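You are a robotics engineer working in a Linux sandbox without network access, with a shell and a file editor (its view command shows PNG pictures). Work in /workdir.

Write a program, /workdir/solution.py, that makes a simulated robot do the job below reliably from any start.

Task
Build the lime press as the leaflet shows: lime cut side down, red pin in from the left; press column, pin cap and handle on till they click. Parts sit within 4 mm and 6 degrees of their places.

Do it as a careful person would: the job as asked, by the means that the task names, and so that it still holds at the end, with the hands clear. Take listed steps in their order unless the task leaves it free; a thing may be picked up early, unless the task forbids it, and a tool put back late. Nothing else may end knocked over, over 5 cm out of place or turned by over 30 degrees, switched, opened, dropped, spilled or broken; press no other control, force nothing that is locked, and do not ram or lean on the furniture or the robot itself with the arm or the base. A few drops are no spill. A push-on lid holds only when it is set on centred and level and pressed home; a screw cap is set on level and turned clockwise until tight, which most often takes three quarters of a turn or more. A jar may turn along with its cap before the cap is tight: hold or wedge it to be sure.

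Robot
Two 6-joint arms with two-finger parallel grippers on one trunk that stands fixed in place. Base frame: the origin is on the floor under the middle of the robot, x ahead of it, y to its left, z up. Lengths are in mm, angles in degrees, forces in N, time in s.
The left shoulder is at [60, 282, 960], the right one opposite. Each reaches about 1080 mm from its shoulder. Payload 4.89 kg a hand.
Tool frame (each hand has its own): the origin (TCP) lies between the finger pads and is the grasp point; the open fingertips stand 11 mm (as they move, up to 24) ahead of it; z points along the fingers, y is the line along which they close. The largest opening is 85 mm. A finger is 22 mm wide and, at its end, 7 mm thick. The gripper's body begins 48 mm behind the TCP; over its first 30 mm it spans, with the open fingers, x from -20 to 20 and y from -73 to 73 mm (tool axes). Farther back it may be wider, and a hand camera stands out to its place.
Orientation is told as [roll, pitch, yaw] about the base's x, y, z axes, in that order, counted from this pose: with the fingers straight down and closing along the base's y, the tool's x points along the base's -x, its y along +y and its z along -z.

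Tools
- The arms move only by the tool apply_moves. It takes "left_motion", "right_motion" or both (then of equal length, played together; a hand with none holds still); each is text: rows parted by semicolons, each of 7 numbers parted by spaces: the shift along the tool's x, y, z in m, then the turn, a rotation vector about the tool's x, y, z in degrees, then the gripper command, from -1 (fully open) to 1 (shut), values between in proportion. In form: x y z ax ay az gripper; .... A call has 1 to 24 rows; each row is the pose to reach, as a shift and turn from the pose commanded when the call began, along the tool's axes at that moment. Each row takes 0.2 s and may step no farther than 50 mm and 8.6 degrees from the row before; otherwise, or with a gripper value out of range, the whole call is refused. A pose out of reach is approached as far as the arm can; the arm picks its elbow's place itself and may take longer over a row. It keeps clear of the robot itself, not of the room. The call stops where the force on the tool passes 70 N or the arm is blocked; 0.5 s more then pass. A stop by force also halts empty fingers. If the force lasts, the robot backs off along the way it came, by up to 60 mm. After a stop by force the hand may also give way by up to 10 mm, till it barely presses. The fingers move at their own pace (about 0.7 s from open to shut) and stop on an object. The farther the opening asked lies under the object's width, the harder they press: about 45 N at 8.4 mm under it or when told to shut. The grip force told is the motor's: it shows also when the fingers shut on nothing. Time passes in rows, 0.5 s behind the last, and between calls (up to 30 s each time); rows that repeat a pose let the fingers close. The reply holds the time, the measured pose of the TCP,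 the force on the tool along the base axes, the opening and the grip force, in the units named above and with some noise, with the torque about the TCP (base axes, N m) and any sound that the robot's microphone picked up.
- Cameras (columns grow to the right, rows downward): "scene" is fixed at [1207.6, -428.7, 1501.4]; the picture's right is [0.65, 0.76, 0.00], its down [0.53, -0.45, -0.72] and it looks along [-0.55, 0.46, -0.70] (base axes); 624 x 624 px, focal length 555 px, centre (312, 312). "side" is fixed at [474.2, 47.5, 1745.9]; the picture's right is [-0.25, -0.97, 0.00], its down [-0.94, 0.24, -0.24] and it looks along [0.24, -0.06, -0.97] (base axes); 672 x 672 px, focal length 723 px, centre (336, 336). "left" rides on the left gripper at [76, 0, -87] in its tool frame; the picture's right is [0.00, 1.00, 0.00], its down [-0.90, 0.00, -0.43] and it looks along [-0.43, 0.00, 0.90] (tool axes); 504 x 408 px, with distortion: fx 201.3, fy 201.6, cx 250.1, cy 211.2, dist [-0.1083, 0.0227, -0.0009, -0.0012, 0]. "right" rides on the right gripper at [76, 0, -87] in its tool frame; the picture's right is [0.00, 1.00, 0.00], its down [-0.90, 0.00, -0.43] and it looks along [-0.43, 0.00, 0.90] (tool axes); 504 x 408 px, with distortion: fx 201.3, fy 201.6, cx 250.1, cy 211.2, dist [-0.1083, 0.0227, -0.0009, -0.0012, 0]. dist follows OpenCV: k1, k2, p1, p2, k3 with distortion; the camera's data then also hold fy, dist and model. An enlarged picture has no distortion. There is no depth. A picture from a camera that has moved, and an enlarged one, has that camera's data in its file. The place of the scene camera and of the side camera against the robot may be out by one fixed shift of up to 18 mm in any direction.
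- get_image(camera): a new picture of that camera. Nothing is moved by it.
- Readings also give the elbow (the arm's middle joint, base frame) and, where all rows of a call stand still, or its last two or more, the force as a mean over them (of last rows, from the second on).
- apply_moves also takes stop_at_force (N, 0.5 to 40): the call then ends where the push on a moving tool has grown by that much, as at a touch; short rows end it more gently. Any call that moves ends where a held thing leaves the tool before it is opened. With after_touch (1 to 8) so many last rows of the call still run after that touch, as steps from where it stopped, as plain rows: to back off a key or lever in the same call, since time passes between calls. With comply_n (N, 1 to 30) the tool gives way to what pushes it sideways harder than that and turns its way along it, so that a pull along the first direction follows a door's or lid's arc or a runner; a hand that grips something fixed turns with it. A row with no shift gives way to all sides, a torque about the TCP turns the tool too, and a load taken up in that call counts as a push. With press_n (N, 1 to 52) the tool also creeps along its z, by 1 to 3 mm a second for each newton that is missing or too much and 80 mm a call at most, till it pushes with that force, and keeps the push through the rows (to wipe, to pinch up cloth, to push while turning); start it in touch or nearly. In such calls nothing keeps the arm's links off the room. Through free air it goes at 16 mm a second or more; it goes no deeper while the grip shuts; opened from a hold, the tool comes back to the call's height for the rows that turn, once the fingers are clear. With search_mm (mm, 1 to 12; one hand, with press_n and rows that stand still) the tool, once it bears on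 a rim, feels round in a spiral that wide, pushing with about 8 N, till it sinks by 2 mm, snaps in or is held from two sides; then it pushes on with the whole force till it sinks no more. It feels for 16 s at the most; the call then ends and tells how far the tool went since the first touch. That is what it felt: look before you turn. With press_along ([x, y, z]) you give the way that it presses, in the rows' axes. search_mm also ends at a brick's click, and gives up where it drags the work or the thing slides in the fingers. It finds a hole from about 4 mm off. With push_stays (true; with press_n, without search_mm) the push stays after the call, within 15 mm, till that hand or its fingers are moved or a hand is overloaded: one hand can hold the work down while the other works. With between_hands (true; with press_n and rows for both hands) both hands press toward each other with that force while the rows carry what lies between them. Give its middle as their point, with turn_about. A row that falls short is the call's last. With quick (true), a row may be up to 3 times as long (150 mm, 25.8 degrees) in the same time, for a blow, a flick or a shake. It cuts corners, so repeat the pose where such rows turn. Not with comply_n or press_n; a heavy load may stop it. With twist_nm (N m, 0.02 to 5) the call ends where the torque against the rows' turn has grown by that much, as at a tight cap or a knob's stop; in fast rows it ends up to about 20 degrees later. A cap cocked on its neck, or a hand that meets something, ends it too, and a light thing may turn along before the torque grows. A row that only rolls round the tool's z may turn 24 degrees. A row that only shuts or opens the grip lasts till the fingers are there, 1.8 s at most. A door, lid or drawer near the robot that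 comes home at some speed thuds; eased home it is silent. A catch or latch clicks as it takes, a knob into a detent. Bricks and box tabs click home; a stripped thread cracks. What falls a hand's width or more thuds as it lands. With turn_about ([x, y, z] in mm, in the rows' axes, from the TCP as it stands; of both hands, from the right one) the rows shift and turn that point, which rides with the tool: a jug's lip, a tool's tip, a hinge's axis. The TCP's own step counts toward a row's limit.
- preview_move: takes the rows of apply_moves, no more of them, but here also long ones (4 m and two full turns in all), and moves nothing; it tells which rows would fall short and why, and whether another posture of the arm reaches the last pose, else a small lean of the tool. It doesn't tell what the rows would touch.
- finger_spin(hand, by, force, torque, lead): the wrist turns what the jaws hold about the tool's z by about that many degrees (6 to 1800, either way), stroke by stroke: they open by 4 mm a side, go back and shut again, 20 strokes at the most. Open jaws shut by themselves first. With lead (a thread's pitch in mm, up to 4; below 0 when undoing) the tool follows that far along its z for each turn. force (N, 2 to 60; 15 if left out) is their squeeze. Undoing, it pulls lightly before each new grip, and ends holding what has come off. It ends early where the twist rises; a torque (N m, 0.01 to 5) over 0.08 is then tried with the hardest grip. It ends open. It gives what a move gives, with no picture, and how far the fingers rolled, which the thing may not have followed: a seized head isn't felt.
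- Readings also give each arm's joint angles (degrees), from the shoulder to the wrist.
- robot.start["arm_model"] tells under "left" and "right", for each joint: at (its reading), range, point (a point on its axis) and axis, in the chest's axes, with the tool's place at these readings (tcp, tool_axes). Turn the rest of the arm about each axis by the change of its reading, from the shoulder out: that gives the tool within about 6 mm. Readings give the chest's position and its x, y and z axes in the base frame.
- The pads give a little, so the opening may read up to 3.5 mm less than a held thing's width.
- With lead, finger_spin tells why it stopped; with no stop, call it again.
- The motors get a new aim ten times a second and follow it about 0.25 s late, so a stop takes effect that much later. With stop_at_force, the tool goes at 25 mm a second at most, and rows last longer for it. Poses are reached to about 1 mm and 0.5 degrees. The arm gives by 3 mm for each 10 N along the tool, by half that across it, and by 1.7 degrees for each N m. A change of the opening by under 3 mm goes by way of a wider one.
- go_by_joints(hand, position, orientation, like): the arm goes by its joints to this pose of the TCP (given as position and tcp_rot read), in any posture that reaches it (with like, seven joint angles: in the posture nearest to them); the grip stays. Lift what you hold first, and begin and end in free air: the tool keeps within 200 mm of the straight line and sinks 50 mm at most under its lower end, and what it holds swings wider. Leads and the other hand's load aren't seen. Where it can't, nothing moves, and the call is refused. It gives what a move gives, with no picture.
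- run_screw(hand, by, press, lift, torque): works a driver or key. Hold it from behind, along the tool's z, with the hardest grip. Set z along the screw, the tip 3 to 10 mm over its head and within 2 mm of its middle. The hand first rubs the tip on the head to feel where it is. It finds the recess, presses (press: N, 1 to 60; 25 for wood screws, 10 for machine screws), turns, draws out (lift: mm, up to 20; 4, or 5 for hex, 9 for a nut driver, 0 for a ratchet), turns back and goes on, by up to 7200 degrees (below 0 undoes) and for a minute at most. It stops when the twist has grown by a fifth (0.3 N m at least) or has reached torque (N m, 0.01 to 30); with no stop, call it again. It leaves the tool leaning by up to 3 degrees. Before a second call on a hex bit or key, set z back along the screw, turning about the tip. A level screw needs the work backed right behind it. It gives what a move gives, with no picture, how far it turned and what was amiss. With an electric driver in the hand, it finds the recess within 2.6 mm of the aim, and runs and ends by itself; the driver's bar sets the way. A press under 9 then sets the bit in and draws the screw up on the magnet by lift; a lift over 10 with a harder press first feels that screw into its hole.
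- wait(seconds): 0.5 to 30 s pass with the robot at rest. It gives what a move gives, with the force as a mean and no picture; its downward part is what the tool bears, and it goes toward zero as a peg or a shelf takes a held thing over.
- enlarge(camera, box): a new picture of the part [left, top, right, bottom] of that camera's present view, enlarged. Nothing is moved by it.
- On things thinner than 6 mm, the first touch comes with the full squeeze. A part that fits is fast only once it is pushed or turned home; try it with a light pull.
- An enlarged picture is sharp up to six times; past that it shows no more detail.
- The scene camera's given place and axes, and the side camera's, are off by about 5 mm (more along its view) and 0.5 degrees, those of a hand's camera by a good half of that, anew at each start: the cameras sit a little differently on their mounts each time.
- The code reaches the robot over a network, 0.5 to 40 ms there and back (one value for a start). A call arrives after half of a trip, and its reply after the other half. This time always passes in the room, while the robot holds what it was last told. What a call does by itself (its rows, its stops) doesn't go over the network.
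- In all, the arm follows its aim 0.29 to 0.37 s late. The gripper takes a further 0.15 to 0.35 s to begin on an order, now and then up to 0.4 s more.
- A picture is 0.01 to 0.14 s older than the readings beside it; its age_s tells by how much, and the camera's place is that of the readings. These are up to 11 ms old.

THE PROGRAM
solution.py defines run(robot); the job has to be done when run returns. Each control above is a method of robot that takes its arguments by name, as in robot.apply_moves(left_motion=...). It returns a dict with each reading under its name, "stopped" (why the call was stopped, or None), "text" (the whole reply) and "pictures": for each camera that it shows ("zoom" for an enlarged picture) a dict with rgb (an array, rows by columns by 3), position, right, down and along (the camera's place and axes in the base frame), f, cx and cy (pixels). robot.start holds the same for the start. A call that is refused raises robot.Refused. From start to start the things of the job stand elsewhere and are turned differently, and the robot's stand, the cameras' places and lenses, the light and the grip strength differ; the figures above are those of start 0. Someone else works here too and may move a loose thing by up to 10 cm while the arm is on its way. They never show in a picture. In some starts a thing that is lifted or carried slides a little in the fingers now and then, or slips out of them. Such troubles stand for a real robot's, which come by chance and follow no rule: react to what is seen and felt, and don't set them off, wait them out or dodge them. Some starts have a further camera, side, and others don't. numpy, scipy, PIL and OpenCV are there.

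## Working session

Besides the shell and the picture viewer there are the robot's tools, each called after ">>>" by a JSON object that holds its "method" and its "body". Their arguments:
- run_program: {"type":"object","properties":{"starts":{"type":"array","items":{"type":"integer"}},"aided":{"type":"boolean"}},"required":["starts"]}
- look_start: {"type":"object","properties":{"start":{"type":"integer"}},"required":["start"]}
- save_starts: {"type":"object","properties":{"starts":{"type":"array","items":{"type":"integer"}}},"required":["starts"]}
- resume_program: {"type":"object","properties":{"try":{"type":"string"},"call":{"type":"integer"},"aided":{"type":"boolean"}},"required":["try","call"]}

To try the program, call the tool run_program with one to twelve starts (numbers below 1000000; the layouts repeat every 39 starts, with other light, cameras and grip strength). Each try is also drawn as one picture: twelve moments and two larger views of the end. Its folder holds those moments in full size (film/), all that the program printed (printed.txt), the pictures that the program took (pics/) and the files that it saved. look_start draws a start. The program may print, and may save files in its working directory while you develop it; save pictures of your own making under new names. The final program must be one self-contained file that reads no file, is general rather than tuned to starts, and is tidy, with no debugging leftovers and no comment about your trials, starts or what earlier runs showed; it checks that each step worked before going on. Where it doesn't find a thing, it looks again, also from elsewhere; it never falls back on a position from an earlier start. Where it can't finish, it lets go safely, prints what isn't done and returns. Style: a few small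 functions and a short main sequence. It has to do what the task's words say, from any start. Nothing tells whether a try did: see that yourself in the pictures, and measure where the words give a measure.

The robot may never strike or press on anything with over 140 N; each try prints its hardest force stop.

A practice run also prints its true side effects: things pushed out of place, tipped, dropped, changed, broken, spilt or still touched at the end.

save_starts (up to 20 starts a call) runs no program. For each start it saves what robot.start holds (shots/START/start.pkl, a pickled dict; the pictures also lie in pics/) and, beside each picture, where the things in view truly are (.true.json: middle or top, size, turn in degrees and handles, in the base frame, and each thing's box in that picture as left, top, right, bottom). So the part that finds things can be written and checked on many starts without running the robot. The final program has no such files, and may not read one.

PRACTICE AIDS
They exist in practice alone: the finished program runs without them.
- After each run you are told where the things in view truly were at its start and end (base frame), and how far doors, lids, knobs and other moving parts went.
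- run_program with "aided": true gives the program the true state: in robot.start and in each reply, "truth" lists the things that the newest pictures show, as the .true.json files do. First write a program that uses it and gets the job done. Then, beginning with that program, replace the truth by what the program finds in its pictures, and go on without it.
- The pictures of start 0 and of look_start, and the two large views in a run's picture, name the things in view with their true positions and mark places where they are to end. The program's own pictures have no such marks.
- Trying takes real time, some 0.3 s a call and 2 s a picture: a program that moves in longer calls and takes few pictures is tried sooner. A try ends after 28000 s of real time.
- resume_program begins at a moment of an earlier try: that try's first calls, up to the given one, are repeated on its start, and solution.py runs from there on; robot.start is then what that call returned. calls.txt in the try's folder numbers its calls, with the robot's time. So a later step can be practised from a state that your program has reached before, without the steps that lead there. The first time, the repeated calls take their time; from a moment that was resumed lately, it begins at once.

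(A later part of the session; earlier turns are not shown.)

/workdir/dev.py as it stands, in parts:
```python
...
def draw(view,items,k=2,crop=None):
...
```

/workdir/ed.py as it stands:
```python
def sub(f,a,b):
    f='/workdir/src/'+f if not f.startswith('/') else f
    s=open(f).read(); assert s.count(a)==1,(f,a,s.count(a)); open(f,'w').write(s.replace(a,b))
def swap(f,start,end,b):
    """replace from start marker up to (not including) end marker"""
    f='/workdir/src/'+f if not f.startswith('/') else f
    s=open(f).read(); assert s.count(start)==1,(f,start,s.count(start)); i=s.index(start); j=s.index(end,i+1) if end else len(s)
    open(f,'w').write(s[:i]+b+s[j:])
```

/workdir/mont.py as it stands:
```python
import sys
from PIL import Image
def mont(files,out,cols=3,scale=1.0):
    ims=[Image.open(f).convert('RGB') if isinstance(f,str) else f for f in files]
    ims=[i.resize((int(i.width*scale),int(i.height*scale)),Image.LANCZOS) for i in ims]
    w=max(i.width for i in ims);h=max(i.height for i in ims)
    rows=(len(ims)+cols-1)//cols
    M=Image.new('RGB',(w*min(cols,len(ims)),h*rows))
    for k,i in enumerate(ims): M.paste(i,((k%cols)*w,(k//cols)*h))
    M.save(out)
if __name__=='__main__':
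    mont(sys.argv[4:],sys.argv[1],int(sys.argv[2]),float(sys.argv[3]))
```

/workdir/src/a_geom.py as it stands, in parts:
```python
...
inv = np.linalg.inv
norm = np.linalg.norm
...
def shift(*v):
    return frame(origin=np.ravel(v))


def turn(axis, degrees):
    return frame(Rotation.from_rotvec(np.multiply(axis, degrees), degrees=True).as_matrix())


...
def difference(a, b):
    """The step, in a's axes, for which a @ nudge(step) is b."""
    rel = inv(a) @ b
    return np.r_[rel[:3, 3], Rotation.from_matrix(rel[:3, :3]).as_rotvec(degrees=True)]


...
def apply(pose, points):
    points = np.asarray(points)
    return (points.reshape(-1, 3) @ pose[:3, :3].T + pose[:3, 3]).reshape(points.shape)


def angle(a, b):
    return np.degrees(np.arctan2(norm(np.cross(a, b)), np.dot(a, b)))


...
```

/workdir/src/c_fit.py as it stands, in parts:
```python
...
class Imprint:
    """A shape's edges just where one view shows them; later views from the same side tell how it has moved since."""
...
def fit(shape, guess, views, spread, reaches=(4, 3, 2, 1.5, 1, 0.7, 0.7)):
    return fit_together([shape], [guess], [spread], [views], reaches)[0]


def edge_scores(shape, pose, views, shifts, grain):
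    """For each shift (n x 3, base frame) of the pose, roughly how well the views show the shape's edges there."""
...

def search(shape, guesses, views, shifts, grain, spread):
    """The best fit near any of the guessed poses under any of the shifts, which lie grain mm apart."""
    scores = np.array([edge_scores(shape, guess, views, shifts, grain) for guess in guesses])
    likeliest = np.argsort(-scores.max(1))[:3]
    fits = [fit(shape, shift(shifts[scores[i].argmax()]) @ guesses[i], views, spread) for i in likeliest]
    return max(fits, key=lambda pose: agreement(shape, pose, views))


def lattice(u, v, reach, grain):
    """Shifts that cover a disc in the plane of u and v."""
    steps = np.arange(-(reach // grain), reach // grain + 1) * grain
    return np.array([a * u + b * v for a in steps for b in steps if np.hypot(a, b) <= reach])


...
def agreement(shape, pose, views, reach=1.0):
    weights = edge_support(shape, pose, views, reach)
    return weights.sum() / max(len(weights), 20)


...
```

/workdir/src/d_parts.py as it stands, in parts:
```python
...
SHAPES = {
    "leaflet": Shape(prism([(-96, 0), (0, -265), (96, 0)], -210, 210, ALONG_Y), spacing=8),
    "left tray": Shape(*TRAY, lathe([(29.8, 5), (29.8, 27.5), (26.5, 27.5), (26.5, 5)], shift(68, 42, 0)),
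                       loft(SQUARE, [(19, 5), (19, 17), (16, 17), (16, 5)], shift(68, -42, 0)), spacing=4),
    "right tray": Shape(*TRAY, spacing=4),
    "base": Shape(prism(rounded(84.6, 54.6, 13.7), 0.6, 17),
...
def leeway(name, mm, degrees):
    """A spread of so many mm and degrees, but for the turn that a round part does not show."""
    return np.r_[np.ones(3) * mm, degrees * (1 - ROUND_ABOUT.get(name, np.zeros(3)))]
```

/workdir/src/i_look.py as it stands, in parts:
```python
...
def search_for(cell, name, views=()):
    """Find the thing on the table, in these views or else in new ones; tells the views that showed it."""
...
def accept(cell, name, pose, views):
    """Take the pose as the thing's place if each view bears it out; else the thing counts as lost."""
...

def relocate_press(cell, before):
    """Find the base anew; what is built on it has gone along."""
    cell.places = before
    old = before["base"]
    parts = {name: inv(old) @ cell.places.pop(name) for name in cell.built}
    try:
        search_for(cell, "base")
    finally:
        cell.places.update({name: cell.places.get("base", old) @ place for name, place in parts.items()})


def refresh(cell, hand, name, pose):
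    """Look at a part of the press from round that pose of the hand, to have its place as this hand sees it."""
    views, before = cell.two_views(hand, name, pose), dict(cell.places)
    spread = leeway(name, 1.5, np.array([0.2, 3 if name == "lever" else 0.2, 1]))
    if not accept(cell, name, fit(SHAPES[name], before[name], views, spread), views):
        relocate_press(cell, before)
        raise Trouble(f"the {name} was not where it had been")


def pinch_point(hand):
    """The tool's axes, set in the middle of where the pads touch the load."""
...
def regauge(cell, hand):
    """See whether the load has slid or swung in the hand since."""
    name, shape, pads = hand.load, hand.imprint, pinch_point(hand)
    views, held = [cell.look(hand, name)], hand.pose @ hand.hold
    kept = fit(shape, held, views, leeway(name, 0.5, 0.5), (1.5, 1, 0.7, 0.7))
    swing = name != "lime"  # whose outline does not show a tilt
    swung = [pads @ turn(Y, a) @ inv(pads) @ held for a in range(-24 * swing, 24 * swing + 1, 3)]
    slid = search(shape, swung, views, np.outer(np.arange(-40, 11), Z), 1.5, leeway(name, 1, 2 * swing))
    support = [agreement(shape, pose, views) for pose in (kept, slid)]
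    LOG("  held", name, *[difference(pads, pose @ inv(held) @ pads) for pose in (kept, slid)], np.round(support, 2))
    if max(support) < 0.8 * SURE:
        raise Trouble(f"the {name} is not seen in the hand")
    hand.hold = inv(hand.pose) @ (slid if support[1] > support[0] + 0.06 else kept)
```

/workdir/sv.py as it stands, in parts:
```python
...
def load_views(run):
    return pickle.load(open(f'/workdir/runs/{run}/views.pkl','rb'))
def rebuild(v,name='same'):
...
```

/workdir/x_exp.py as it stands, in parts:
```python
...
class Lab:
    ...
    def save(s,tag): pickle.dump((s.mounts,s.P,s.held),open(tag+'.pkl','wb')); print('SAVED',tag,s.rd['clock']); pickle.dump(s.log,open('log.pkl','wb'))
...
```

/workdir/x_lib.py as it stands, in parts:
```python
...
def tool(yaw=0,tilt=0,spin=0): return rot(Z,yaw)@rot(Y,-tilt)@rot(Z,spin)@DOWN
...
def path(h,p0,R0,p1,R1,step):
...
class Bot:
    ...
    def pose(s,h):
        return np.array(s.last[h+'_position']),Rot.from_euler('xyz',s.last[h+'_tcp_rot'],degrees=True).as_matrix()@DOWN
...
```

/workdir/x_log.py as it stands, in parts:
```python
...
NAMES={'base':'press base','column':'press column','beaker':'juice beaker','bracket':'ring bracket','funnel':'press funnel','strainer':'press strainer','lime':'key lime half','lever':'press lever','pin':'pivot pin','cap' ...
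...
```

```bash
cd /workdir && cat > rg.py <<'EOF'
"""replay regauge: pairs of (gauge view, regauge view)"""
from sv import *
import dev,time
def pairs(run):
    V=load_views(run); g=None
    for v in V:
        if v['load'] and v['name']==v['load']:
            if g is None or g['load']!=v['load'] or not prev['load']: g=v
            else: yield g,v
        prev=v
class H: pass
def setup(g,v):
    name=g['load']; shape=SHAPES[name]; tool=g['hands'][g['side']][0]; gv=rebuild(g)
    held=search(shape,[g['things'][name]],[gv],lattice(tool[:3,0],tool[:3,1],1.5,.5),1,leeway(name,.7,.5))
    h=H(); h.load=name; h.imprint=Imprint(shape,held,gv); h.pose,h.gap=v['hands'][v['side']]; h.hold=inv(h.pose)@v['things'][name]; h.first=inv(tool)@held
    return h,gv,held,rebuild(v)
EOF
cat > /tmp/a.py <<'EOF'
from rg import *
ims=[]
for g,v in pairs('048_start507'):
    if g['load']!='bracket': continue
    h,gv,held0,view=setup(g,v); pads=pinch_point(h); held=h.pose@h.first; res=[]
    for a in range(-24,25,3):
        for dz in range(-20,5,2):
            p=fit(h.imprint,shift(0,0,dz)@pads@turn(Y,a)@inv(pads)@held,[view],leeway('bracket',1,2))
            res.append((agreement(h.imprint,p,[view]),agreement(SHAPES['bracket'],p,[view]),a,dz,p))
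    res.sort(key=lambda r:-r[0]); print(g['clock'],v['clock'],v['truth'].get('ring bracket'))
    for r in res[:3]: print('   ',np.round(r[:4],2),difference(pads,r[4]@inv(held)@pads),apply(r[4],SHAPES['bracket'].middle),angle(r[4][:3,2],Z))
    ims+=[draw(gv,[(h.imprint,held0)],1),draw(view,[],1),draw(view,[(h.imprint,res[0][4])],1)]
W=np.vstack([np.hstack([np.array(i) for i in ims[k:k+3]]) for k in range(0,9,3)]); Image.fromarray(W).resize((1500,int(1500*W.shape[0]/W.shape[1]))).save('v/a.png')
EOF
PYTHONPATH=.:$PYTHONPATH python3 /tmp/a.py | cut -c1-220;  grep -v "round \[" runs/048_start507/log.txt | sed -n '/ 520 /,/plan funnel/p' | cut -c1-170 | grep -v truth
```

```text
201.9 210.5 {'name': 'ring bracket', 'centre': [813.0, 8.0, 922.0], 'size': [63.0, 126.0, 34.0], 'yaw': -101.0, 'tilt': 0, 'foot_top_z': [905.0, 940.0]}
    [ 0.56  0.48  0.   -2.  ] [ 0.01  0.06  2.11 -0.47 -0.33 -1.3 ] [812.49   7.59 919.71] 0.9236339765745903
    [0.55 0.49 0.   0.  ] [ 0.81 -0.19  0.52  0.27 -0.54 -0.99] [812.61   7.37 920.82] 0.33471031898721193
    [ 0.53  0.46  3.   -4.  ] [-0.47  0.11  3.66 -1.27  1.46 -1.4 ] [812.56   7.83 918.9 ] 2.3952076409596805
379.5 388.2 {'name': 'ring bracket', 'centre': [814.0, 7.0, 922.0], 'size': [63.0, 126.0, 34.0], 'yaw': -102.0, 'tilt': 1, 'foot_top_z': [905.0, 940.0]}
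    [0.54 0.52 0.   0.  ] [ 1.17 -0.1   0.87 -0.08 -0.07 -0.73] [813.04   6.53 920.98] 0.34703828466272374
    [ 0.52  0.49  0.   -2.  ] [ 0.4   0.01  2.25 -0.8  -0.13 -1.08] [813.05   6.71 920.02] 1.1316494689399845
    [ 0.47  0.5   3.   -2.  ] [ 0.04 -0.11  1.98 -0.69  1.87 -1.24] [813.28   7.15 920.31] 2.306460470281719
379.5 430.0 {'name': 'ring bracket', 'centre': [813.0, 5.0, 927.0], 'size': [63.0, 126.0, 34.0], 'yaw': -102.0, 'tilt': 0, 'foot_top_z': [910.0, 944.0]}
    [0.56 0.53 0.   0.  ] [ 1.19 -0.6   0.69 -0.21 -0.34 -0.8 ] [812.99   4.55 925.94] 0.3412637998055787
    [ 0.54  0.51  0.   -2.  ] [ 0.25 -0.77  2.19 -1.05 -0.39 -1.27] [813.12   4.77 924.95] 1.2634437539956533
    [ 0.52  0.51  3.   -2.  ] [ 0.44 -0.84  2.03 -1.14  0.73 -1.01] [813.19   4.72 925.11] 1.5247387846742628
536.7 545.5 {'name': 'ring bracket', 'centre': [815.0, 8.0, 920.0], 'size': [63.0, 126.0, 34.0], 'yaw': -102.0, 'tilt': 1, 'foot_top_z': [902.0, 937.0]}
    [ 0.52  0.43  0.   -2.  ] [ 0.12 -0.11  2.17 -0.48 -0.52 -1.26] [814.03   8.1  916.78] 1.1441715720507022
    [0.51 0.42 0.   0.  ] [ 0.7  -0.22  0.4   0.46 -0.61 -1.06] [814.05   8.06 917.89] 0.18855925080048708
    [ 0.49  0.43  0.   -4.  ] [-0.72 -0.09  3.69 -1.3  -0.31 -1.54] [814.16   8.38 915.76] 2.023918463229715
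536.7 641.7 {'name': 'ring bracket', 'centre': [815.0, 7.0, 925.0], 'size': [63.0, 126.0, 34.0], 'yaw': -103.0, 'tilt': 5, 'foot_top_z': [904.0, 946.0]}
    [ 0.54  0.45  0.   -2.  ] [ 0.09 -0.45  2.16 -0.39 -0.74 -1.27] [814.39   6.5  921.79] 4.691003516574164
    [ 0.53  0.47  0.   -4.  ] [-0.76 -0.34  3.8  -1.15 -0.61 -1.57] [814.24   6.63 920.58] 4.913942962211745
    [ 0.51  0.45  3.   -2.  ] [ 0.04 -0.63  2.19 -0.71  1.54 -0.87] [814.57   6.59 921.88] 6.972156932111318
 520   seen column [ 0.  -0.  -0.1 -0.  -0.   0. ] [0.54 0.54]
 528   seen bracket [-0.6  0.4 -2.1  0.3  0.5  0. ] [0.50 0.57]
 528 plan bracket ('left', 5.3, 20)
 531   confirm bracket [-0.3 -0.1  0.  -0.   0.   0. ] 0.61
 535    at l [-0.3 -1.8  0.4  0.4 -0.3  0.1] F [0.3, 0.2, -0.6] gap 52.4   #268
 537    shut l F [0.2, 0.4, -0.1] gap 39.1   #269
 537   gauged bracket [-0.3  0.8  0.  -0.1 -0.  -0.1] 0.59
 546   held bracket [-0.  -0.1 -0.  -0.   0.  -0.1] [-0.8 -0.3  1.8 -0.4 -5.6 -0.8] [0.24 0.34]
 550    feel l [-0.5 -1.  67.9] F [-0.3, -0.2, 1.3] gap 39.1 stopped in row 6 (left hand): the force on the tool changed   #277
 555    press 4 l [-0.5 -0.9 67.9] F [0.1, -0.2, 2.7] gap 39.1   #278
 557    round l [-0.9 -1.9 68.3] F [0.3, 0.0, -0.1] gap 39.1   #279
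 559    round l [-0.9 -2.  68.3] F [1.0, -0.3, 1.9] gap 39.1   #280
 560    round l [-0.7 -0.1 68. ] F [2.1, 1.0, 2.3] gap 39.1   #281
 562    round l [ 0.4  0.3 68. ] F [0.3, -0.5, 2.7] gap 39.1   #282
 564    round l [ 1.1 -0.8 68.1] F [0.6, 1.2, 2.1] gap 39.1   #283
 565    round l [ 1.2 -1.9 68. ] F [0.7, -0.2, 0.2] gap 39.1   #284
 567    round l [ 0.7 -2.1 68.2] F [0.5, -0.2, 0.7] gap 39.1   #285
 569    round l [ 0.  -2.7 68.1] F [0.0, -0.4, 1.1] gap 39.1   #286
 570    round l [-0.3 -2.1 68.1] F [0.9, -0.7, 2.2] gap 39.1   #287
 572    round l [-1.4 -1.4 68.3] F [1.1, 0.4, 1.0] gap 39.1   #288
 574    round l [-1.6 -0.3 68. ] F [-0.8, 0.0, 2.9] gap 39.1   #289
 575    round l [-1.2  0.4 68. ] F [0.0, -0.6, 0.2] gap 39.1   #290
 577    round l [-0.5  0.8 68. ] F [0.0, -0.3, 0.4] gap 39.1   #291
 579    round l [ 1.4  0.5 67.6] F [-0.7, 1.5, 1.0] gap 39.1   #292
 580    round l [ 1.4  0.5 67.7] F [0.5, -0.7, 2.7] gap 39.1   #293
 582    round l [ 2.4 -0.2 68. ] F [1.8, 0.9, 2.2] gap 39.1   #294
 584    round l [ 3.1 -0.8 67.9] F [0.5, -0.5, 0.9] gap 39.1   #295
 585    round l [ 2.5 -1.6 68. ] F [1.1, 0.1, 2.5] gap 39.1   #296
 587    round l [ 2.  -3.  68.1] F [0.5, 0.3, 0.9] gap 39.1   #297
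 589    round l [ 1.8 -3.2 68.1] F [0.4, 0.4, 2.5] gap 39.1   #298
 590    round l [ 1.  -3.6 68. ] F [-0.3, -0.5, 2.1] gap 39.1   #299
 592    round l [-0.7 -3.5 68.2] F [0.0, -0.4, 0.4] gap 39.1   #300
 594    round l [-1.  -3.  68.3] F [0.6, -0.1, 3.2] gap 39.1   #301
 595    round l [-1.9 -2.1 68.1] F [0.6, -0.3, 2.5] gap 39.1   #302
 597    round l [-1.8 -1.  68.2] F [-0.2, -0.8, 2.0] gap 39.1   #303
 599    round l [-1.4 -0.1 68. ] F [0.2, 0.3, 0.6] gap 39.1   #304
 600    round l [-1.3  0.4 67.9] F [-0.9, -0.9, 2.9] gap 39.1   #305
 602    round l [-0.7  1.5 67.8] F [0.1, -1.4, 1.2] gap 39.1   #306
 604    round l [-0.2  1.1 67.9] F [0.9, -0.4, 0.4] gap 39.1   #307
 605    round l [ 1.2  1.4 67.9] F [0.6, -0.3, 2.0] gap 39.1   #308
 607    round l [ 1.6  1.3 67.7] F [-1.7, 0.1, 2.8] gap 39.1   #309
 609    round l [ 2.6  0.9 68. ] F [-0.7, 0.1, 0.3] gap 39.1   #310
 610    round l [ 3.8  0.4 67.8] F [0.4, 0.2, 0.0] gap 39.1   #311
 612    round l [ 3.8 -0.8 68.1] F [1.0, 1.6, 2.9] gap 39.1   #312
 614    round l [ 4.  -2.  68.1] F [0.5, -2.0, 1.4] gap 39.1   #313
 615    round l [ 3.8 -2.8 68.1] F [0.4, -0.1, 3.2] gap 39.1   #314
 617    round l [ 3.6 -4.  68.2] F [0.2, -0.3, 3.0] gap 39.1   #315
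 619    round l [ 3.  -4.2 68.1] F [-0.4, 0.6, 1.3] gap 39.1   #316
 620    round l [ 2.4 -4.8 68.1] F [1.1, 0.0, 3.0] gap 39.1   #317
 626    press 8 l [ 2.2 -4.7 68.1] F [0.7, -0.7, 8.0] gap 39.1   #318
 631    press 2 l [ 2.1 -4.7 68.1] F [-0.4, -1.1, -0.6] gap 39.1   #319
Trouble: the bracket did not go home.
 639   seen column [ 0.  -0.2 -0.  -0.  -0.  -0.2] [0.57 0.47]
 642   held bracket [ 0.1 -0.1 -0.  -0.1 -0.  -0. ] [ 0.9  0.  -0.9 -0.1  5.5  0.4] [0.34 0.60]
 646    feel l [-0.1  1.  59.5] F [-2.4, 2.8, -2.0] gap 39.1 stopped in row 11 (left hand): the force on the tool changed  #330
 651    press 4 l [ 0.4  1.  50. ] F [-2.9, 2.4, 1.6] gap 39.1   #331
 656    press 8 l [ 0.3  1.1 26.3] F [0.9, -0.2, 3.1] gap 39.1   #332
 660    press 8 l [-0.2  1.  12.4] F [-1.5, 2.2, 1.8] gap 39.1   #333
 662    press 8 l [0.1 0.8 5. ] F [1.5, 0.3, 2.5] gap 39.1   #334
 664    press 8 l [ 0.1  1.1 -1.2] F [0.5, -0.2, 1.9] gap 39.1   #335
 666    press 2 l [ 0.   1.  -1.3] F [-1.4, 2.0, 1.6] gap 39.1   #336
 673   seen bracket [ 0.3 -0.9  1.9 -0.9 -0.8 -0.3] [0.65 0.60]
 673 plan funnel ('left', 1.3, 10)
```

View /workdir/v/a.png

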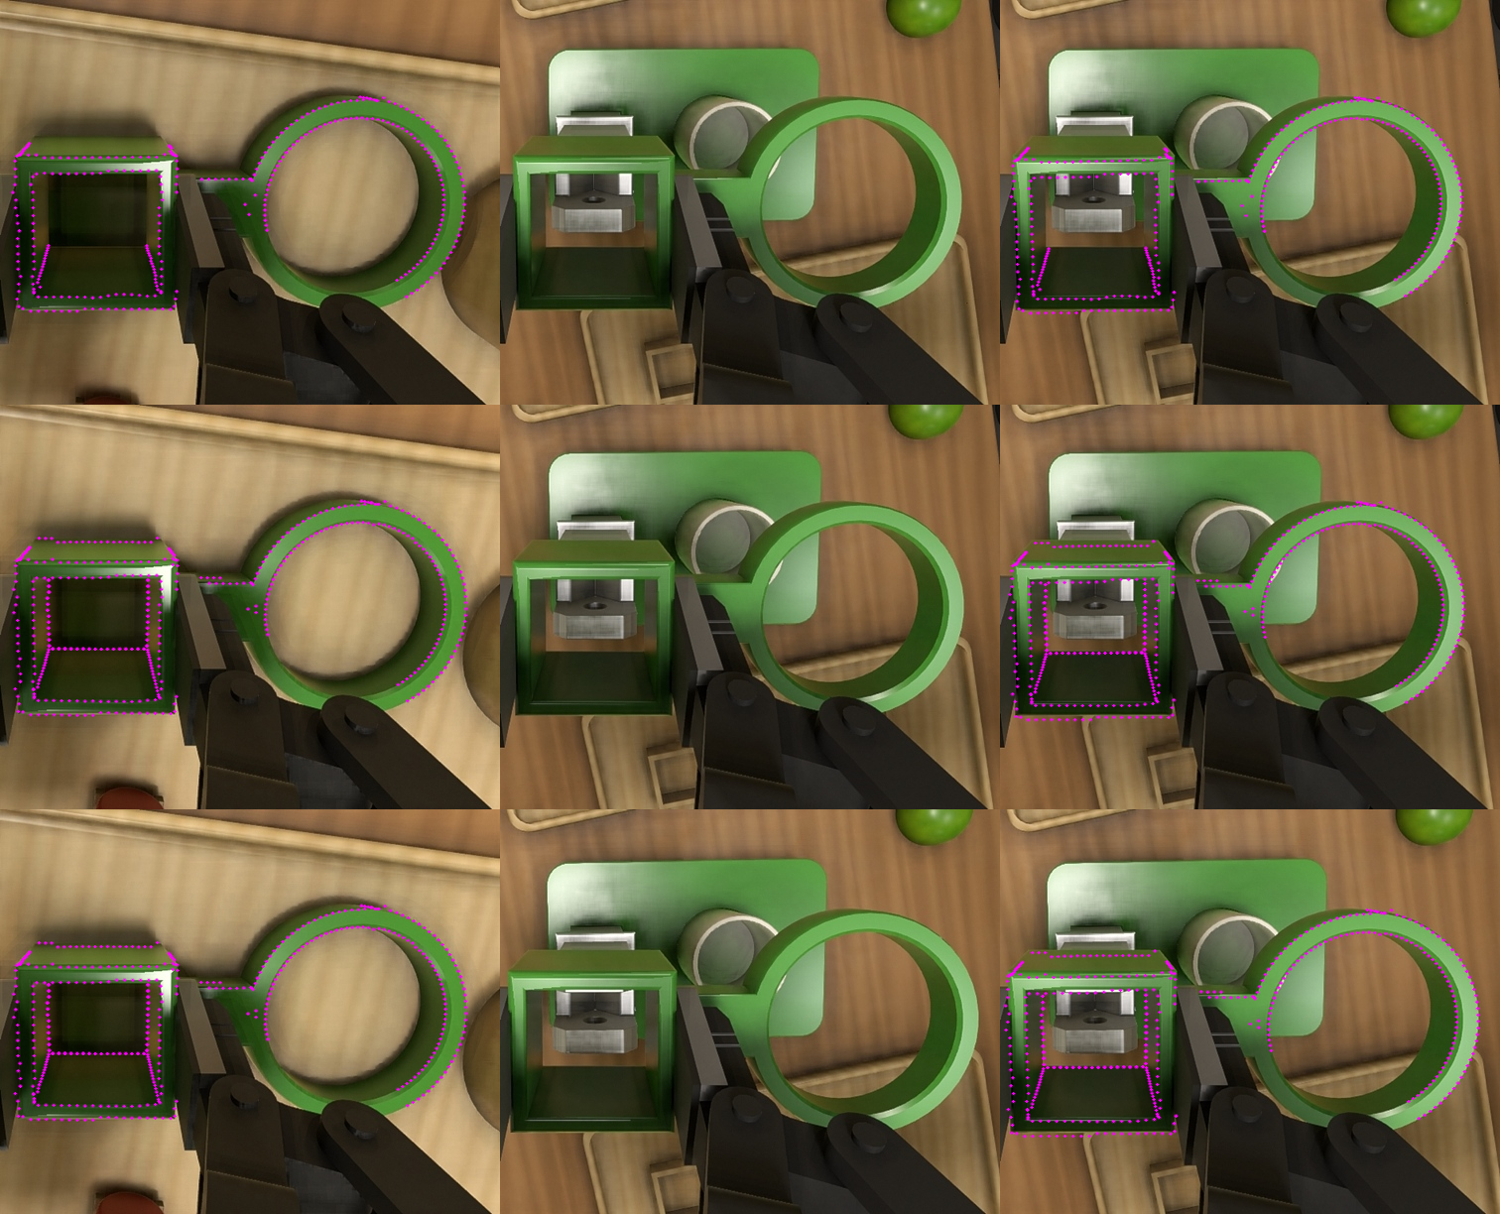

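```bash
cd /workdir && cat > /tmp/a.py <<'EOF'
from rg import *
def one(run):
    out=[]; seen=set()
    try: P=list(pairs(run))
    except Exception as e: return []
    for g,v in P:
        name=g['load']; T0=g['truth'].get(NAMES[name]); T1=v['truth'].get(NAMES[name])
        if not T0 or g['clock'] in seen: continue
        seen.add(g['clock'])
        h,gv,held0,view=setup(g,v); h.hold=h.first; pads=pinch_point(h); held=h.pose@h.first; shape=h.imprint; views=[view]
        bias=apply(held0,SHAPES[name].middle)-T0['centre']
        kept=fit(shape,held,views,leeway(name,.5,.5),(1.5,1,.7,.7)); swing=name!='lime'; loose=leeway(name,1,2*swing)
        swung=[pads@turn(Y,a)@inv(pads)@held for a in range(-24*swing,24*swing+1,3)]; S=np.outer(np.arange(-40,11),Z)
        A=search(shape,swung,views,S,1.5,loose); L=fit(shape,held,views,loose)
        C=[search(shape,[p],views,S,1.5,loose) for p in swung]
        ag=lambda p:agreement(shape,p,views)
        res=[]
        for cands in([A],[A,L],C+[L]):
            b=max(cands,key=ag); b=b if ag(b)>ag(kept)+.06 else kept
            res.append((ag(b),apply(b,SHAPES[name].middle)-T1['centre']-bias,difference(pads,b@inv(held)@pads)))
        out.append((run,name,v['clock'],ag(kept),ag(L),res,T0['tilt'],T1['tilt']))
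    return out
if __name__=='__main__':
    from multiprocessing import Pool
    runs=[os.path.basename(p) for p in sorted(glob.glob('runs/04[2378]_*'))]
    R=sum(Pool(2).map(one,runs),[]); pickle.dump(R,open('/tmp/R.pkl','wb')); print(len(R))
    for r in R:
        res=r[5]
        if max(norm(res[0][2]-x[2]) for x in res[1:])>1.5:
            print(r[:3],'kept %.2f local %.2f'%r[3:5],'tilt',r[6:])
            for x in res: print('      %.2f'%x[0],x[1].round(1),x[2].round(1))
EOF
PYTHONPATH=.:$PYTHONPATH timeout 570 python3 /tmp/a.py | cut -c1-160
```

```text
455
('043_start159', 'cap', 1167.2) kept 0.50 local 0.66 tilt (90, 91)
      0.64 [0.2 0.2 1. ] [-0.6 -0.1 -0.9 -0.1 -2.9 -0.1]
      0.66 [0.2 0.3 0.3] [-0.4 -0.1 -0.3 -0.   0.3 -0.1]
      0.66 [0.2 0.3 0.3] [-0.4 -0.1 -0.3 -0.   0.3 -0.1]
('043_start168', 'funnel', 334.3) kept 0.31 local 0.63 tilt (33, 2)
      0.60 [-0.2 -0.8  0.6] [ 0.9 -0.7 -0.2  0.  -1.  -0.1]
      0.63 [-0.2 -0.8  0.8] [ 0.7 -0.8 -0.3  0.  -1.3 -0.1]
      0.72 [ -0.8   1.5 -38.1] [37.7 -0.6 13.5  0.  12.  -0. ]
('047_start397', 'bracket', 210.5) kept 0.18 local 0.20 tilt (0, 1)
      0.52 [-1.5  0.7 -1.2] [-1.6  1.6  6.4  0.2 -1.1  0.5]
      0.52 [-1.5  0.7 -1.2] [-1.6  1.6  6.4  0.2 -1.1  0.5]
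      0.61 [-1.   1.1  0. ] [-0.8  1.9  4.8 -0.3 -0.3  0. ]
('047_start447', 'funnel', 664.9) kept 0.23 local 0.61 tilt (30, 1)
      0.49 [-0.4 -0.7  1.1] [-1.3  0.4 -0.6  0.3 -3.7  0.1]
      0.61 [-0.2 -0.6  1.1] [-2.1  0.4 -0.9  0.2  1.3  0.1]
      0.61 [-0.2 -0.6  1.1] [-2.1  0.4 -0.9  0.2  1.3  0.1]
('048_start507', 'bracket', 210.5) kept 0.25 local 0.55 tilt (0, 0)
      0.38 [-1.3  1.4 -2. ] [-0.7 -0.   2.8 -0.6 -2.8 -1.1]
      0.55 [-1.4  0.8  0.3] [ 0.8 -0.2  0.5  0.3 -0.5 -1. ]
      0.55 [-1.4  0.8  0.3] [ 0.8 -0.2  0.5  0.3 -0.5 -1. ]
('048_start507', 'bracket', 388.2) kept 0.25 local 0.54 tilt (0, 1)
      0.34 [-2.1  2.3 -5.3] [-2.1 -0.1  5.3  0.1 -0.2 -0.3]
      0.54 [-2.4  0.6  0.3] [ 1.2 -0.1  0.9 -0.1 -0.1 -0.7]
      0.54 [-2.4  0.6  0.3] [ 1.2 -0.1  0.9 -0.1 -0.1 -0.7]
('048_start507', 'bracket', 545.5) kept 0.23 local 0.51 tilt (0, 1)
      0.32 [-2.   2.4 -2.3] [-0.8 -0.4  1.8 -0.4 -5.6 -0.7]
      0.51 [-2.3  1.4 -0.3] [ 0.7 -0.2  0.4  0.5 -0.6 -1.1]
      0.51 [-2.3  1.4 -0.3] [ 0.7 -0.2  0.4  0.5 -0.6 -1.1]
('048_start509', 'column', 111.4) kept 0.18 local 0.44 tilt (0, 0)
      0.35 [-0.  -0.5  0.8] [-0.8  0.6 -1.2  0.2 -0.1  1.2]
      0.44 [ 0.5 -0.4 -0.4] [-1.4  0.8  0.1  0.1  0.4  0.5]
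      0.44 [ 0.5 -0.4 -0.4] [-1.4  0.8  0.1  0.1  0.4  0.5]
('048_start509', 'cap', 871.1) kept 0.51 local 0.64 tilt (0, 90)
      0.64 [0.  0.1 0.8] [ 0.2  0.2  0.2  0.1 -3.1  0.2]
      0.64 [0.  0.1 0.8] [ 0.2  0.2  0.2  0.1 -3.1  0.2]
      0.65 [0.  0.3 0.1] [0.3 0.2 0.7 0.1 0.1 0.2]
('048_start542', 'pin', 2141.9) kept 0.51 local 0.67 tilt (90, 90)
      0.58 [0.8 0.6 2.6] [ 0.   0.3  0.1 -0.  -5.9 -0. ]
      0.67 [1.  0.4 0.4] [-0.   0.5  0.  -0.   0.  -0. ]
      0.67 [1.  0.4 0.4] [-0.   0.5  0.  -0.   0.  -0. ]
```

```bash
cd /workdir && python3 sv.py 048_start522 655 667 2 && python3 - <<'EOF'
from sv import *
V=load_views('048_start522'); ims=[]
for v in V:
    if 655<v['clock']<702 and v['name']=='column':
        view=rebuild(v); ims.append(np.vstack([np.array(draw(view,[],1)),np.array(draw(view,[(SHAPES['column'],v['things']['column'])],1))]))
W=np.hstack(ims); Image.fromarray(W).resize((1600,int(1600*W.shape[0]/W.shape[1]))).save('v/a.png')
EOF
grep -h -A1 "plan cap (" runs/04[2-8]*/log.txt | grep "seen column" | awk '{print $(NF-1),$NF}' | tr -d '[]' | sort | tr '\n' ';'
```

```text
2 (408, 1008, 3)
0.08 0.15;0.18 0.35;0.21 0.20;0.38 0.39;0.39 0.42;0.41 0.36;0.41 0.40;0.41 0.50;0.42 0.43;0.42 0.44;0.42 0.46;0.42 0.51;0.43 0.30;0.43 0.40;0.43 0.42;0.43 0.46;0.43 0.49;0.44 0.46;0.44 0.47;0.44 0.48;0.44 0.53;0.44 0.55;0.45 0.33;0.45 0.40;0.45 0.44;0.45 0.45;0.45 0.47;0.45 0.47;0.45 0.51;0.45 0.58;0.46 0.40;0.46 0.46;0.46 0.47;0.46 0.47;0.46 0.47;0.46 0.48;0.46 0.49;0.46 0.52;0.47 0.34;0.47 0.46;0.47 0.48;0.47 0.48;0.47 0.51;0.48 0.48;0.48 0.49;0.48 0.51;0.49 0.43;0.49 0.48;0.49 0.49;0.49 0.51;0.49 0.52;0.49 0.58;0.50 0.41;0.50 0.46;0.50 0.50;0.50 0.52;0.51 0.33;0.51 0.59;0.53 0.49;
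```

View /workdir/v/a.png

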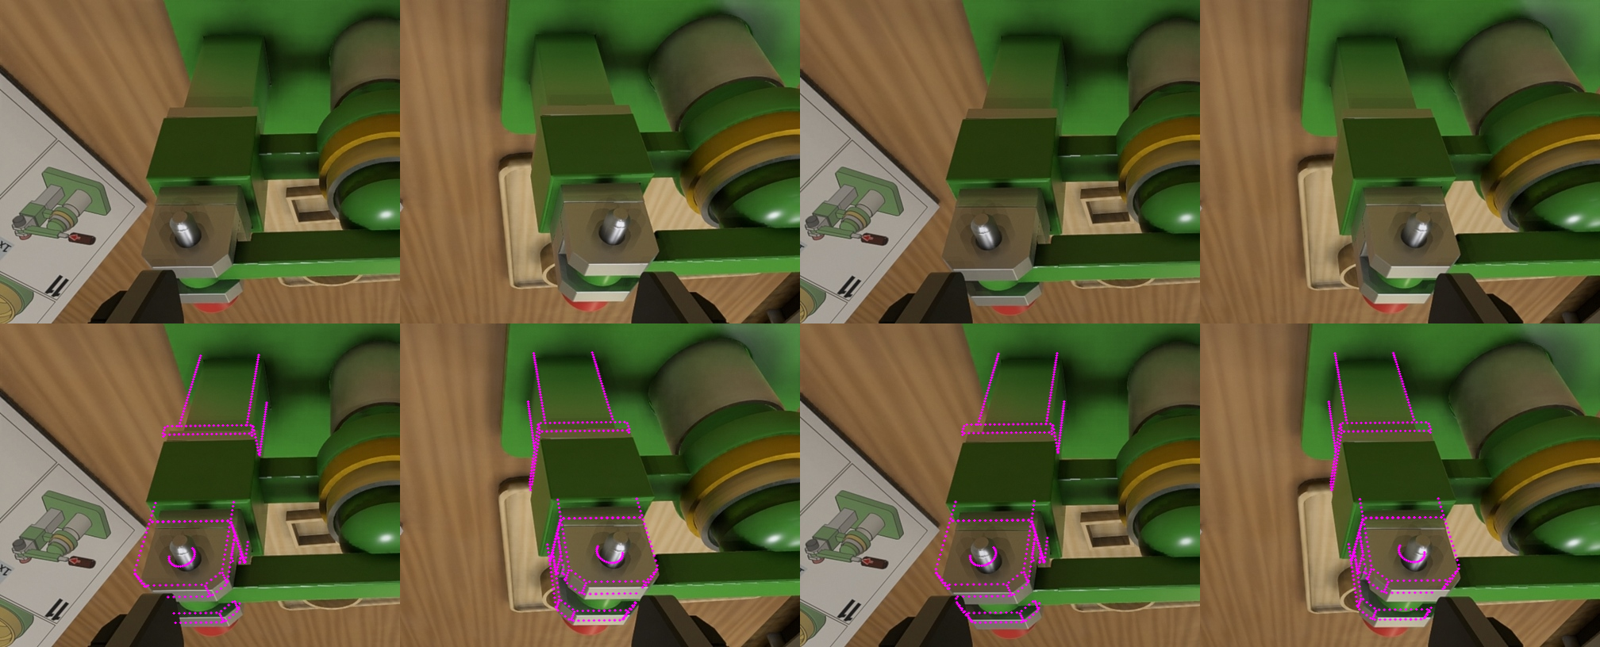

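```bash
cd /workdir && cat > /tmp/p.py <<'EOF'
from ed import *
swap('c_fit.py','def search(','def lattice(','''def search(shape, guesses, views, shifts, grain, spread):
    """The best fit near the first guess, or near any guess under any of the shifts, which lie grain mm apart."""
    scores = np.array([edge_scores(shape, guess, views, shifts, grain) for guess in guesses])
    likeliest = [shift(shifts[scores[i].argmax()]) @ guesses[i] for i in np.argsort(-scores.max(1))[:3]]
    fits = [fit(shape, guess, views, spread) for guess in (guesses[0], *likeliest)]
    return max(fits, key=lambda pose: agreement(shape, pose, views))


''')
sub('i_look.py','for a in range(-24 * swing, 24 * swing + 1, 3)]','for a in sorted(range(-24 * swing, 24 * swing + 1, 3), key=abs)]')
sub('i_look.py','''    if not accept(cell, name, fit(SHAPES[name], before[name], views, spread), views):''','''    if not accept(cell, name, search(SHAPES[name], [before[name]], views, lattice(X, Y, 8, 1), 1, spread), views):''')
swap('i_look.py','def relocate_press(','def refresh(','''def relocate_press(cell, before):
    """Find the base anew; what is built on it has gone along, and hides which way round it stands."""
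    cell.places = before
    base = before["base"]
    parts = {name: inv(base) @ cell.places.pop(name) for name in cell.built}
    try:
        search_for(cell, "base")
        found = cell.places["base"]
        base = found @ turn(Z, 180 * (len(parts) > 1 and angle(found[:3, 0], base[:3, 0]) > 90))
    finally:
        cell.places.update({name: base @ place for name, place in parts.items()})


''')
EOF
python3 - < /tmp/p.py
echo "=== 514"; sed -n '/INJ cap/,$p' runs/048_start514/log.txt | grep "relay\|studied\|down\|Trouble\|truth cap\|heard" | cut -c1-130 | head -48;  echo "=== 507"; sed -n '/INJ lever/,$p' runs/048_start507/log.txt | grep "relay\|studied\|down\|Trouble\|INJ" | cut -c1-130
```

```text
=== 514
Trouble: injected.
 610 studied cap [ 653.  -115.6  747.1] up [0. 1. 0.] 0.58
 667 studied cap [ 652.7 -115.4  747.4] up [ 0.  1. -0.] 0.6
 667      vs truth cap [-0.3 -0.4 -0.6] 73 tilt 180
 682 relay cap right 36 w 22 lean 40 40 to [ 694.9 -408.4  752.7] up [-0.   0.2  1. ]
 698      vs truth cap [ 0.7 -0.4 -0.7] -18 tilt 180
 698 relay cap right 36 w 22 lean 40 40 to [ 694.9 -408.4  752.7] up [-0.   0.2  1. ]
 726    down r [ 0.3 -1.  -0.9  0.2 -0.1 -0.2] F [0.3, 0.9, 0.8] gap 21.6 stopped in row 9 (right hand): the force on the tool cha
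 777 studied cap [ 695.  -410.4  751.6] up [ 0. -0.  1.] 0.57
 830 studied cap [ 695.1 -410.6  751.6] up [-0. -0.  1.] 0.55
 830      vs truth cap [1.1 0.4 0.6] -90 tilt 90
 843 relay cap right 6 w 16 lean 0 0 to [ 604.9 -408.3  748.8] up [-0.  0. -1.]
 851      vs truth cap [0.4 0.5 0.9] 90 tilt 90
 851 relay cap right 6 w 16 lean 0 0 to [ 604.9 -408.3  748.8] up [-0.  0. -1.]
 868    down r [-0.5 -0.6 -2.7 -0.1 -0.3  0.1] F [0.4, 0.6, 0.9] gap 16.1 stopped in row 9 (right hand): the force on the tool cha
 917 studied cap [ 603.4 -416.6  751.4] up [-0. -0.  1.] 0.57
 970 studied cap [ 603.6 -416.7  751.5] up [0. 0. 1.] 0.6
 970      vs truth cap [0.6 0.3 0.5] -90 tilt 90
 984 relay cap right 6 w 16 lean 0 0 to [ 604.9 -408.3  748.8] up [-0.  0. -1.]
 992      vs truth cap [0.3 0.4 0.8] -90 tilt 90
 992 relay cap right 6 w 16 lean 0 0 to [ 604.9 -408.3  748.8] up [-0.  0. -1.]
1009    down r [-0.1  0.3 -2.  -0.2 -0.   0.1] F [0.7, -0.6, 0.2] gap 16.2 stopped in row 9 (right hand): the force on the tool ch
1058 studied cap [ 601.5 -415.   751.6] up [ 0. -0.  1.] 0.57
1111 studied cap [ 601.6 -415.   751.8] up [0. 0. 1.] 0.59
1111      vs truth cap [0.6 0.  0.8] -89 tilt 90
1125 relay cap right 6 w 16 lean 0 0 to [ 604.9 -408.3  748.8] up [-0.  0. -1.]
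1133      vs truth cap [ 0.1 -0.   1.3] -89 tilt 90
1133 relay cap right 6 w 16 lean 0 0 to [ 604.9 -408.3  748.8] up [-0.  0. -1.]
1150    down r [-0.6 -0.5 -2.6  0.4 -0.  -0.3] F [0.2, -0.7, 2.0] gap 15.6 stopped in row 9 (right hand): the force on the tool ch
1199 studied cap [ 609.3 -418.3  751.6] up [ 0. -0.  1.] 0.61
1252 studied cap [ 609.3 -418.5  751.6] up [0. 0. 1.] 0.58
1252      vs truth cap [ 0.3 -0.5  0.6] -89 tilt 90
1266 relay cap right 6 w 16 lean 5 0 to [ 604.9 -408.3  748.8] up [-0.6  0.  -0.8]
1274      vs truth cap [-0.3 -0.5  1.2] -89 tilt 90
1274 relay cap right 6 w 16 lean 5 0 to [ 604.9 -408.3  748.8] up [0.2 0.  1. ]
1291    down r [ 0.2 -0.1 -3.1 -0.2  0.  -0.1] F [0.9, 0.3, 0.2] gap 15.6 stopped in row 9 (right hand): the force on the tool cha
1340 studied cap [ 599.2 -415.3  751.4] up [0.2 0.  1. ] 0.6
1394 studied cap [ 599.3 -415.3  751.5] up [0.2 0.  1. ] 0.56
1394      vs truth cap [ 1.3 -0.3  0.5] -89 tilt 90
1409 relay cap right 6 w 16 lean 0 0 to [ 604.9 -408.3  748.8] up [-0.6  0.  -0.8]
1418      vs truth cap [ 0.9 -0.2  1. ] -90 tilt 90
1418 relay cap right 6 w 16 lean 0 0 to [ 604.9 -408.3  748.8] up [0.2 0.  1. ]
1434    down r [-0.2 -0.1 -2.4  0.1  0.3  0.3] F [0.0, -0.4, 1.9] gap 15.8 stopped in row 9 (right hand): the force on the tool ch
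Trouble: the cap does not come to lie as it has to.
1485 studied cap [ 594.5 -413.8  751.4] up [-0. -0.  1.] 0.58
1538 studied cap [ 594.6 -413.8  751.6] up [-0.  0.  1.] 0.61
1538      vs truth cap [0.6 0.2 0.6] -88 tilt 90
1553 relay cap right 6 w 16 lean 0 0 to [ 604.9 -408.3  748.8] up [-0.  0. -1.]
=== 507
INJ lever t858 [822.   6. 935.] -> ([796.0, 9.0, 877.0], -96.0, 106)
Trouble: injected.
 910 studied lever [801.8  11.6 862.4] up [0.1 0.2 1. ] 0.26
 973 studied lever [801.   10.9 868.6] up [0.2 0.  1. ] 0.2
1056 studied lever [800.7  12.8 870.5] up [0.1 0.  1. ] 0.21
1118 studied lever [797.1   9.5 871.8] up [ 0.1 -0.   1. ] 0.18
1182 studied lever [803.4  10.2 863. ] up [0.3 0.  1. ] 0.29
1243 studied lever [802.5  10.4 863.1] up [0.3 0.2 1. ] 0.21
1327 studied lever [795.8   9.3 875.6] up [0.3 0.1 0.9] 0.3
1398 studied lever [795.5   8.2 876.9] up [0.3 0.1 0.9] 0.46
INJ cap t1556 [845. -52. 896.] -> ([849.0, -29.0, 765.0], -66.0, 0)
Trouble: injected.
1609 studied cap [848.9 -30.7 765.4] up [ 0. -1. -0.] 0.61
1666 studied cap [848.6 -30.6 765.6] up [ 0. -1. -0.] 0.64
1820 studied handle [ 787.8 -184.6  756.2] up [-0. -0.  1.] 0.49
1876 studied handle [ 787.1 -184.4  756.5] up [ 0. -0.  1.] 0.41
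```

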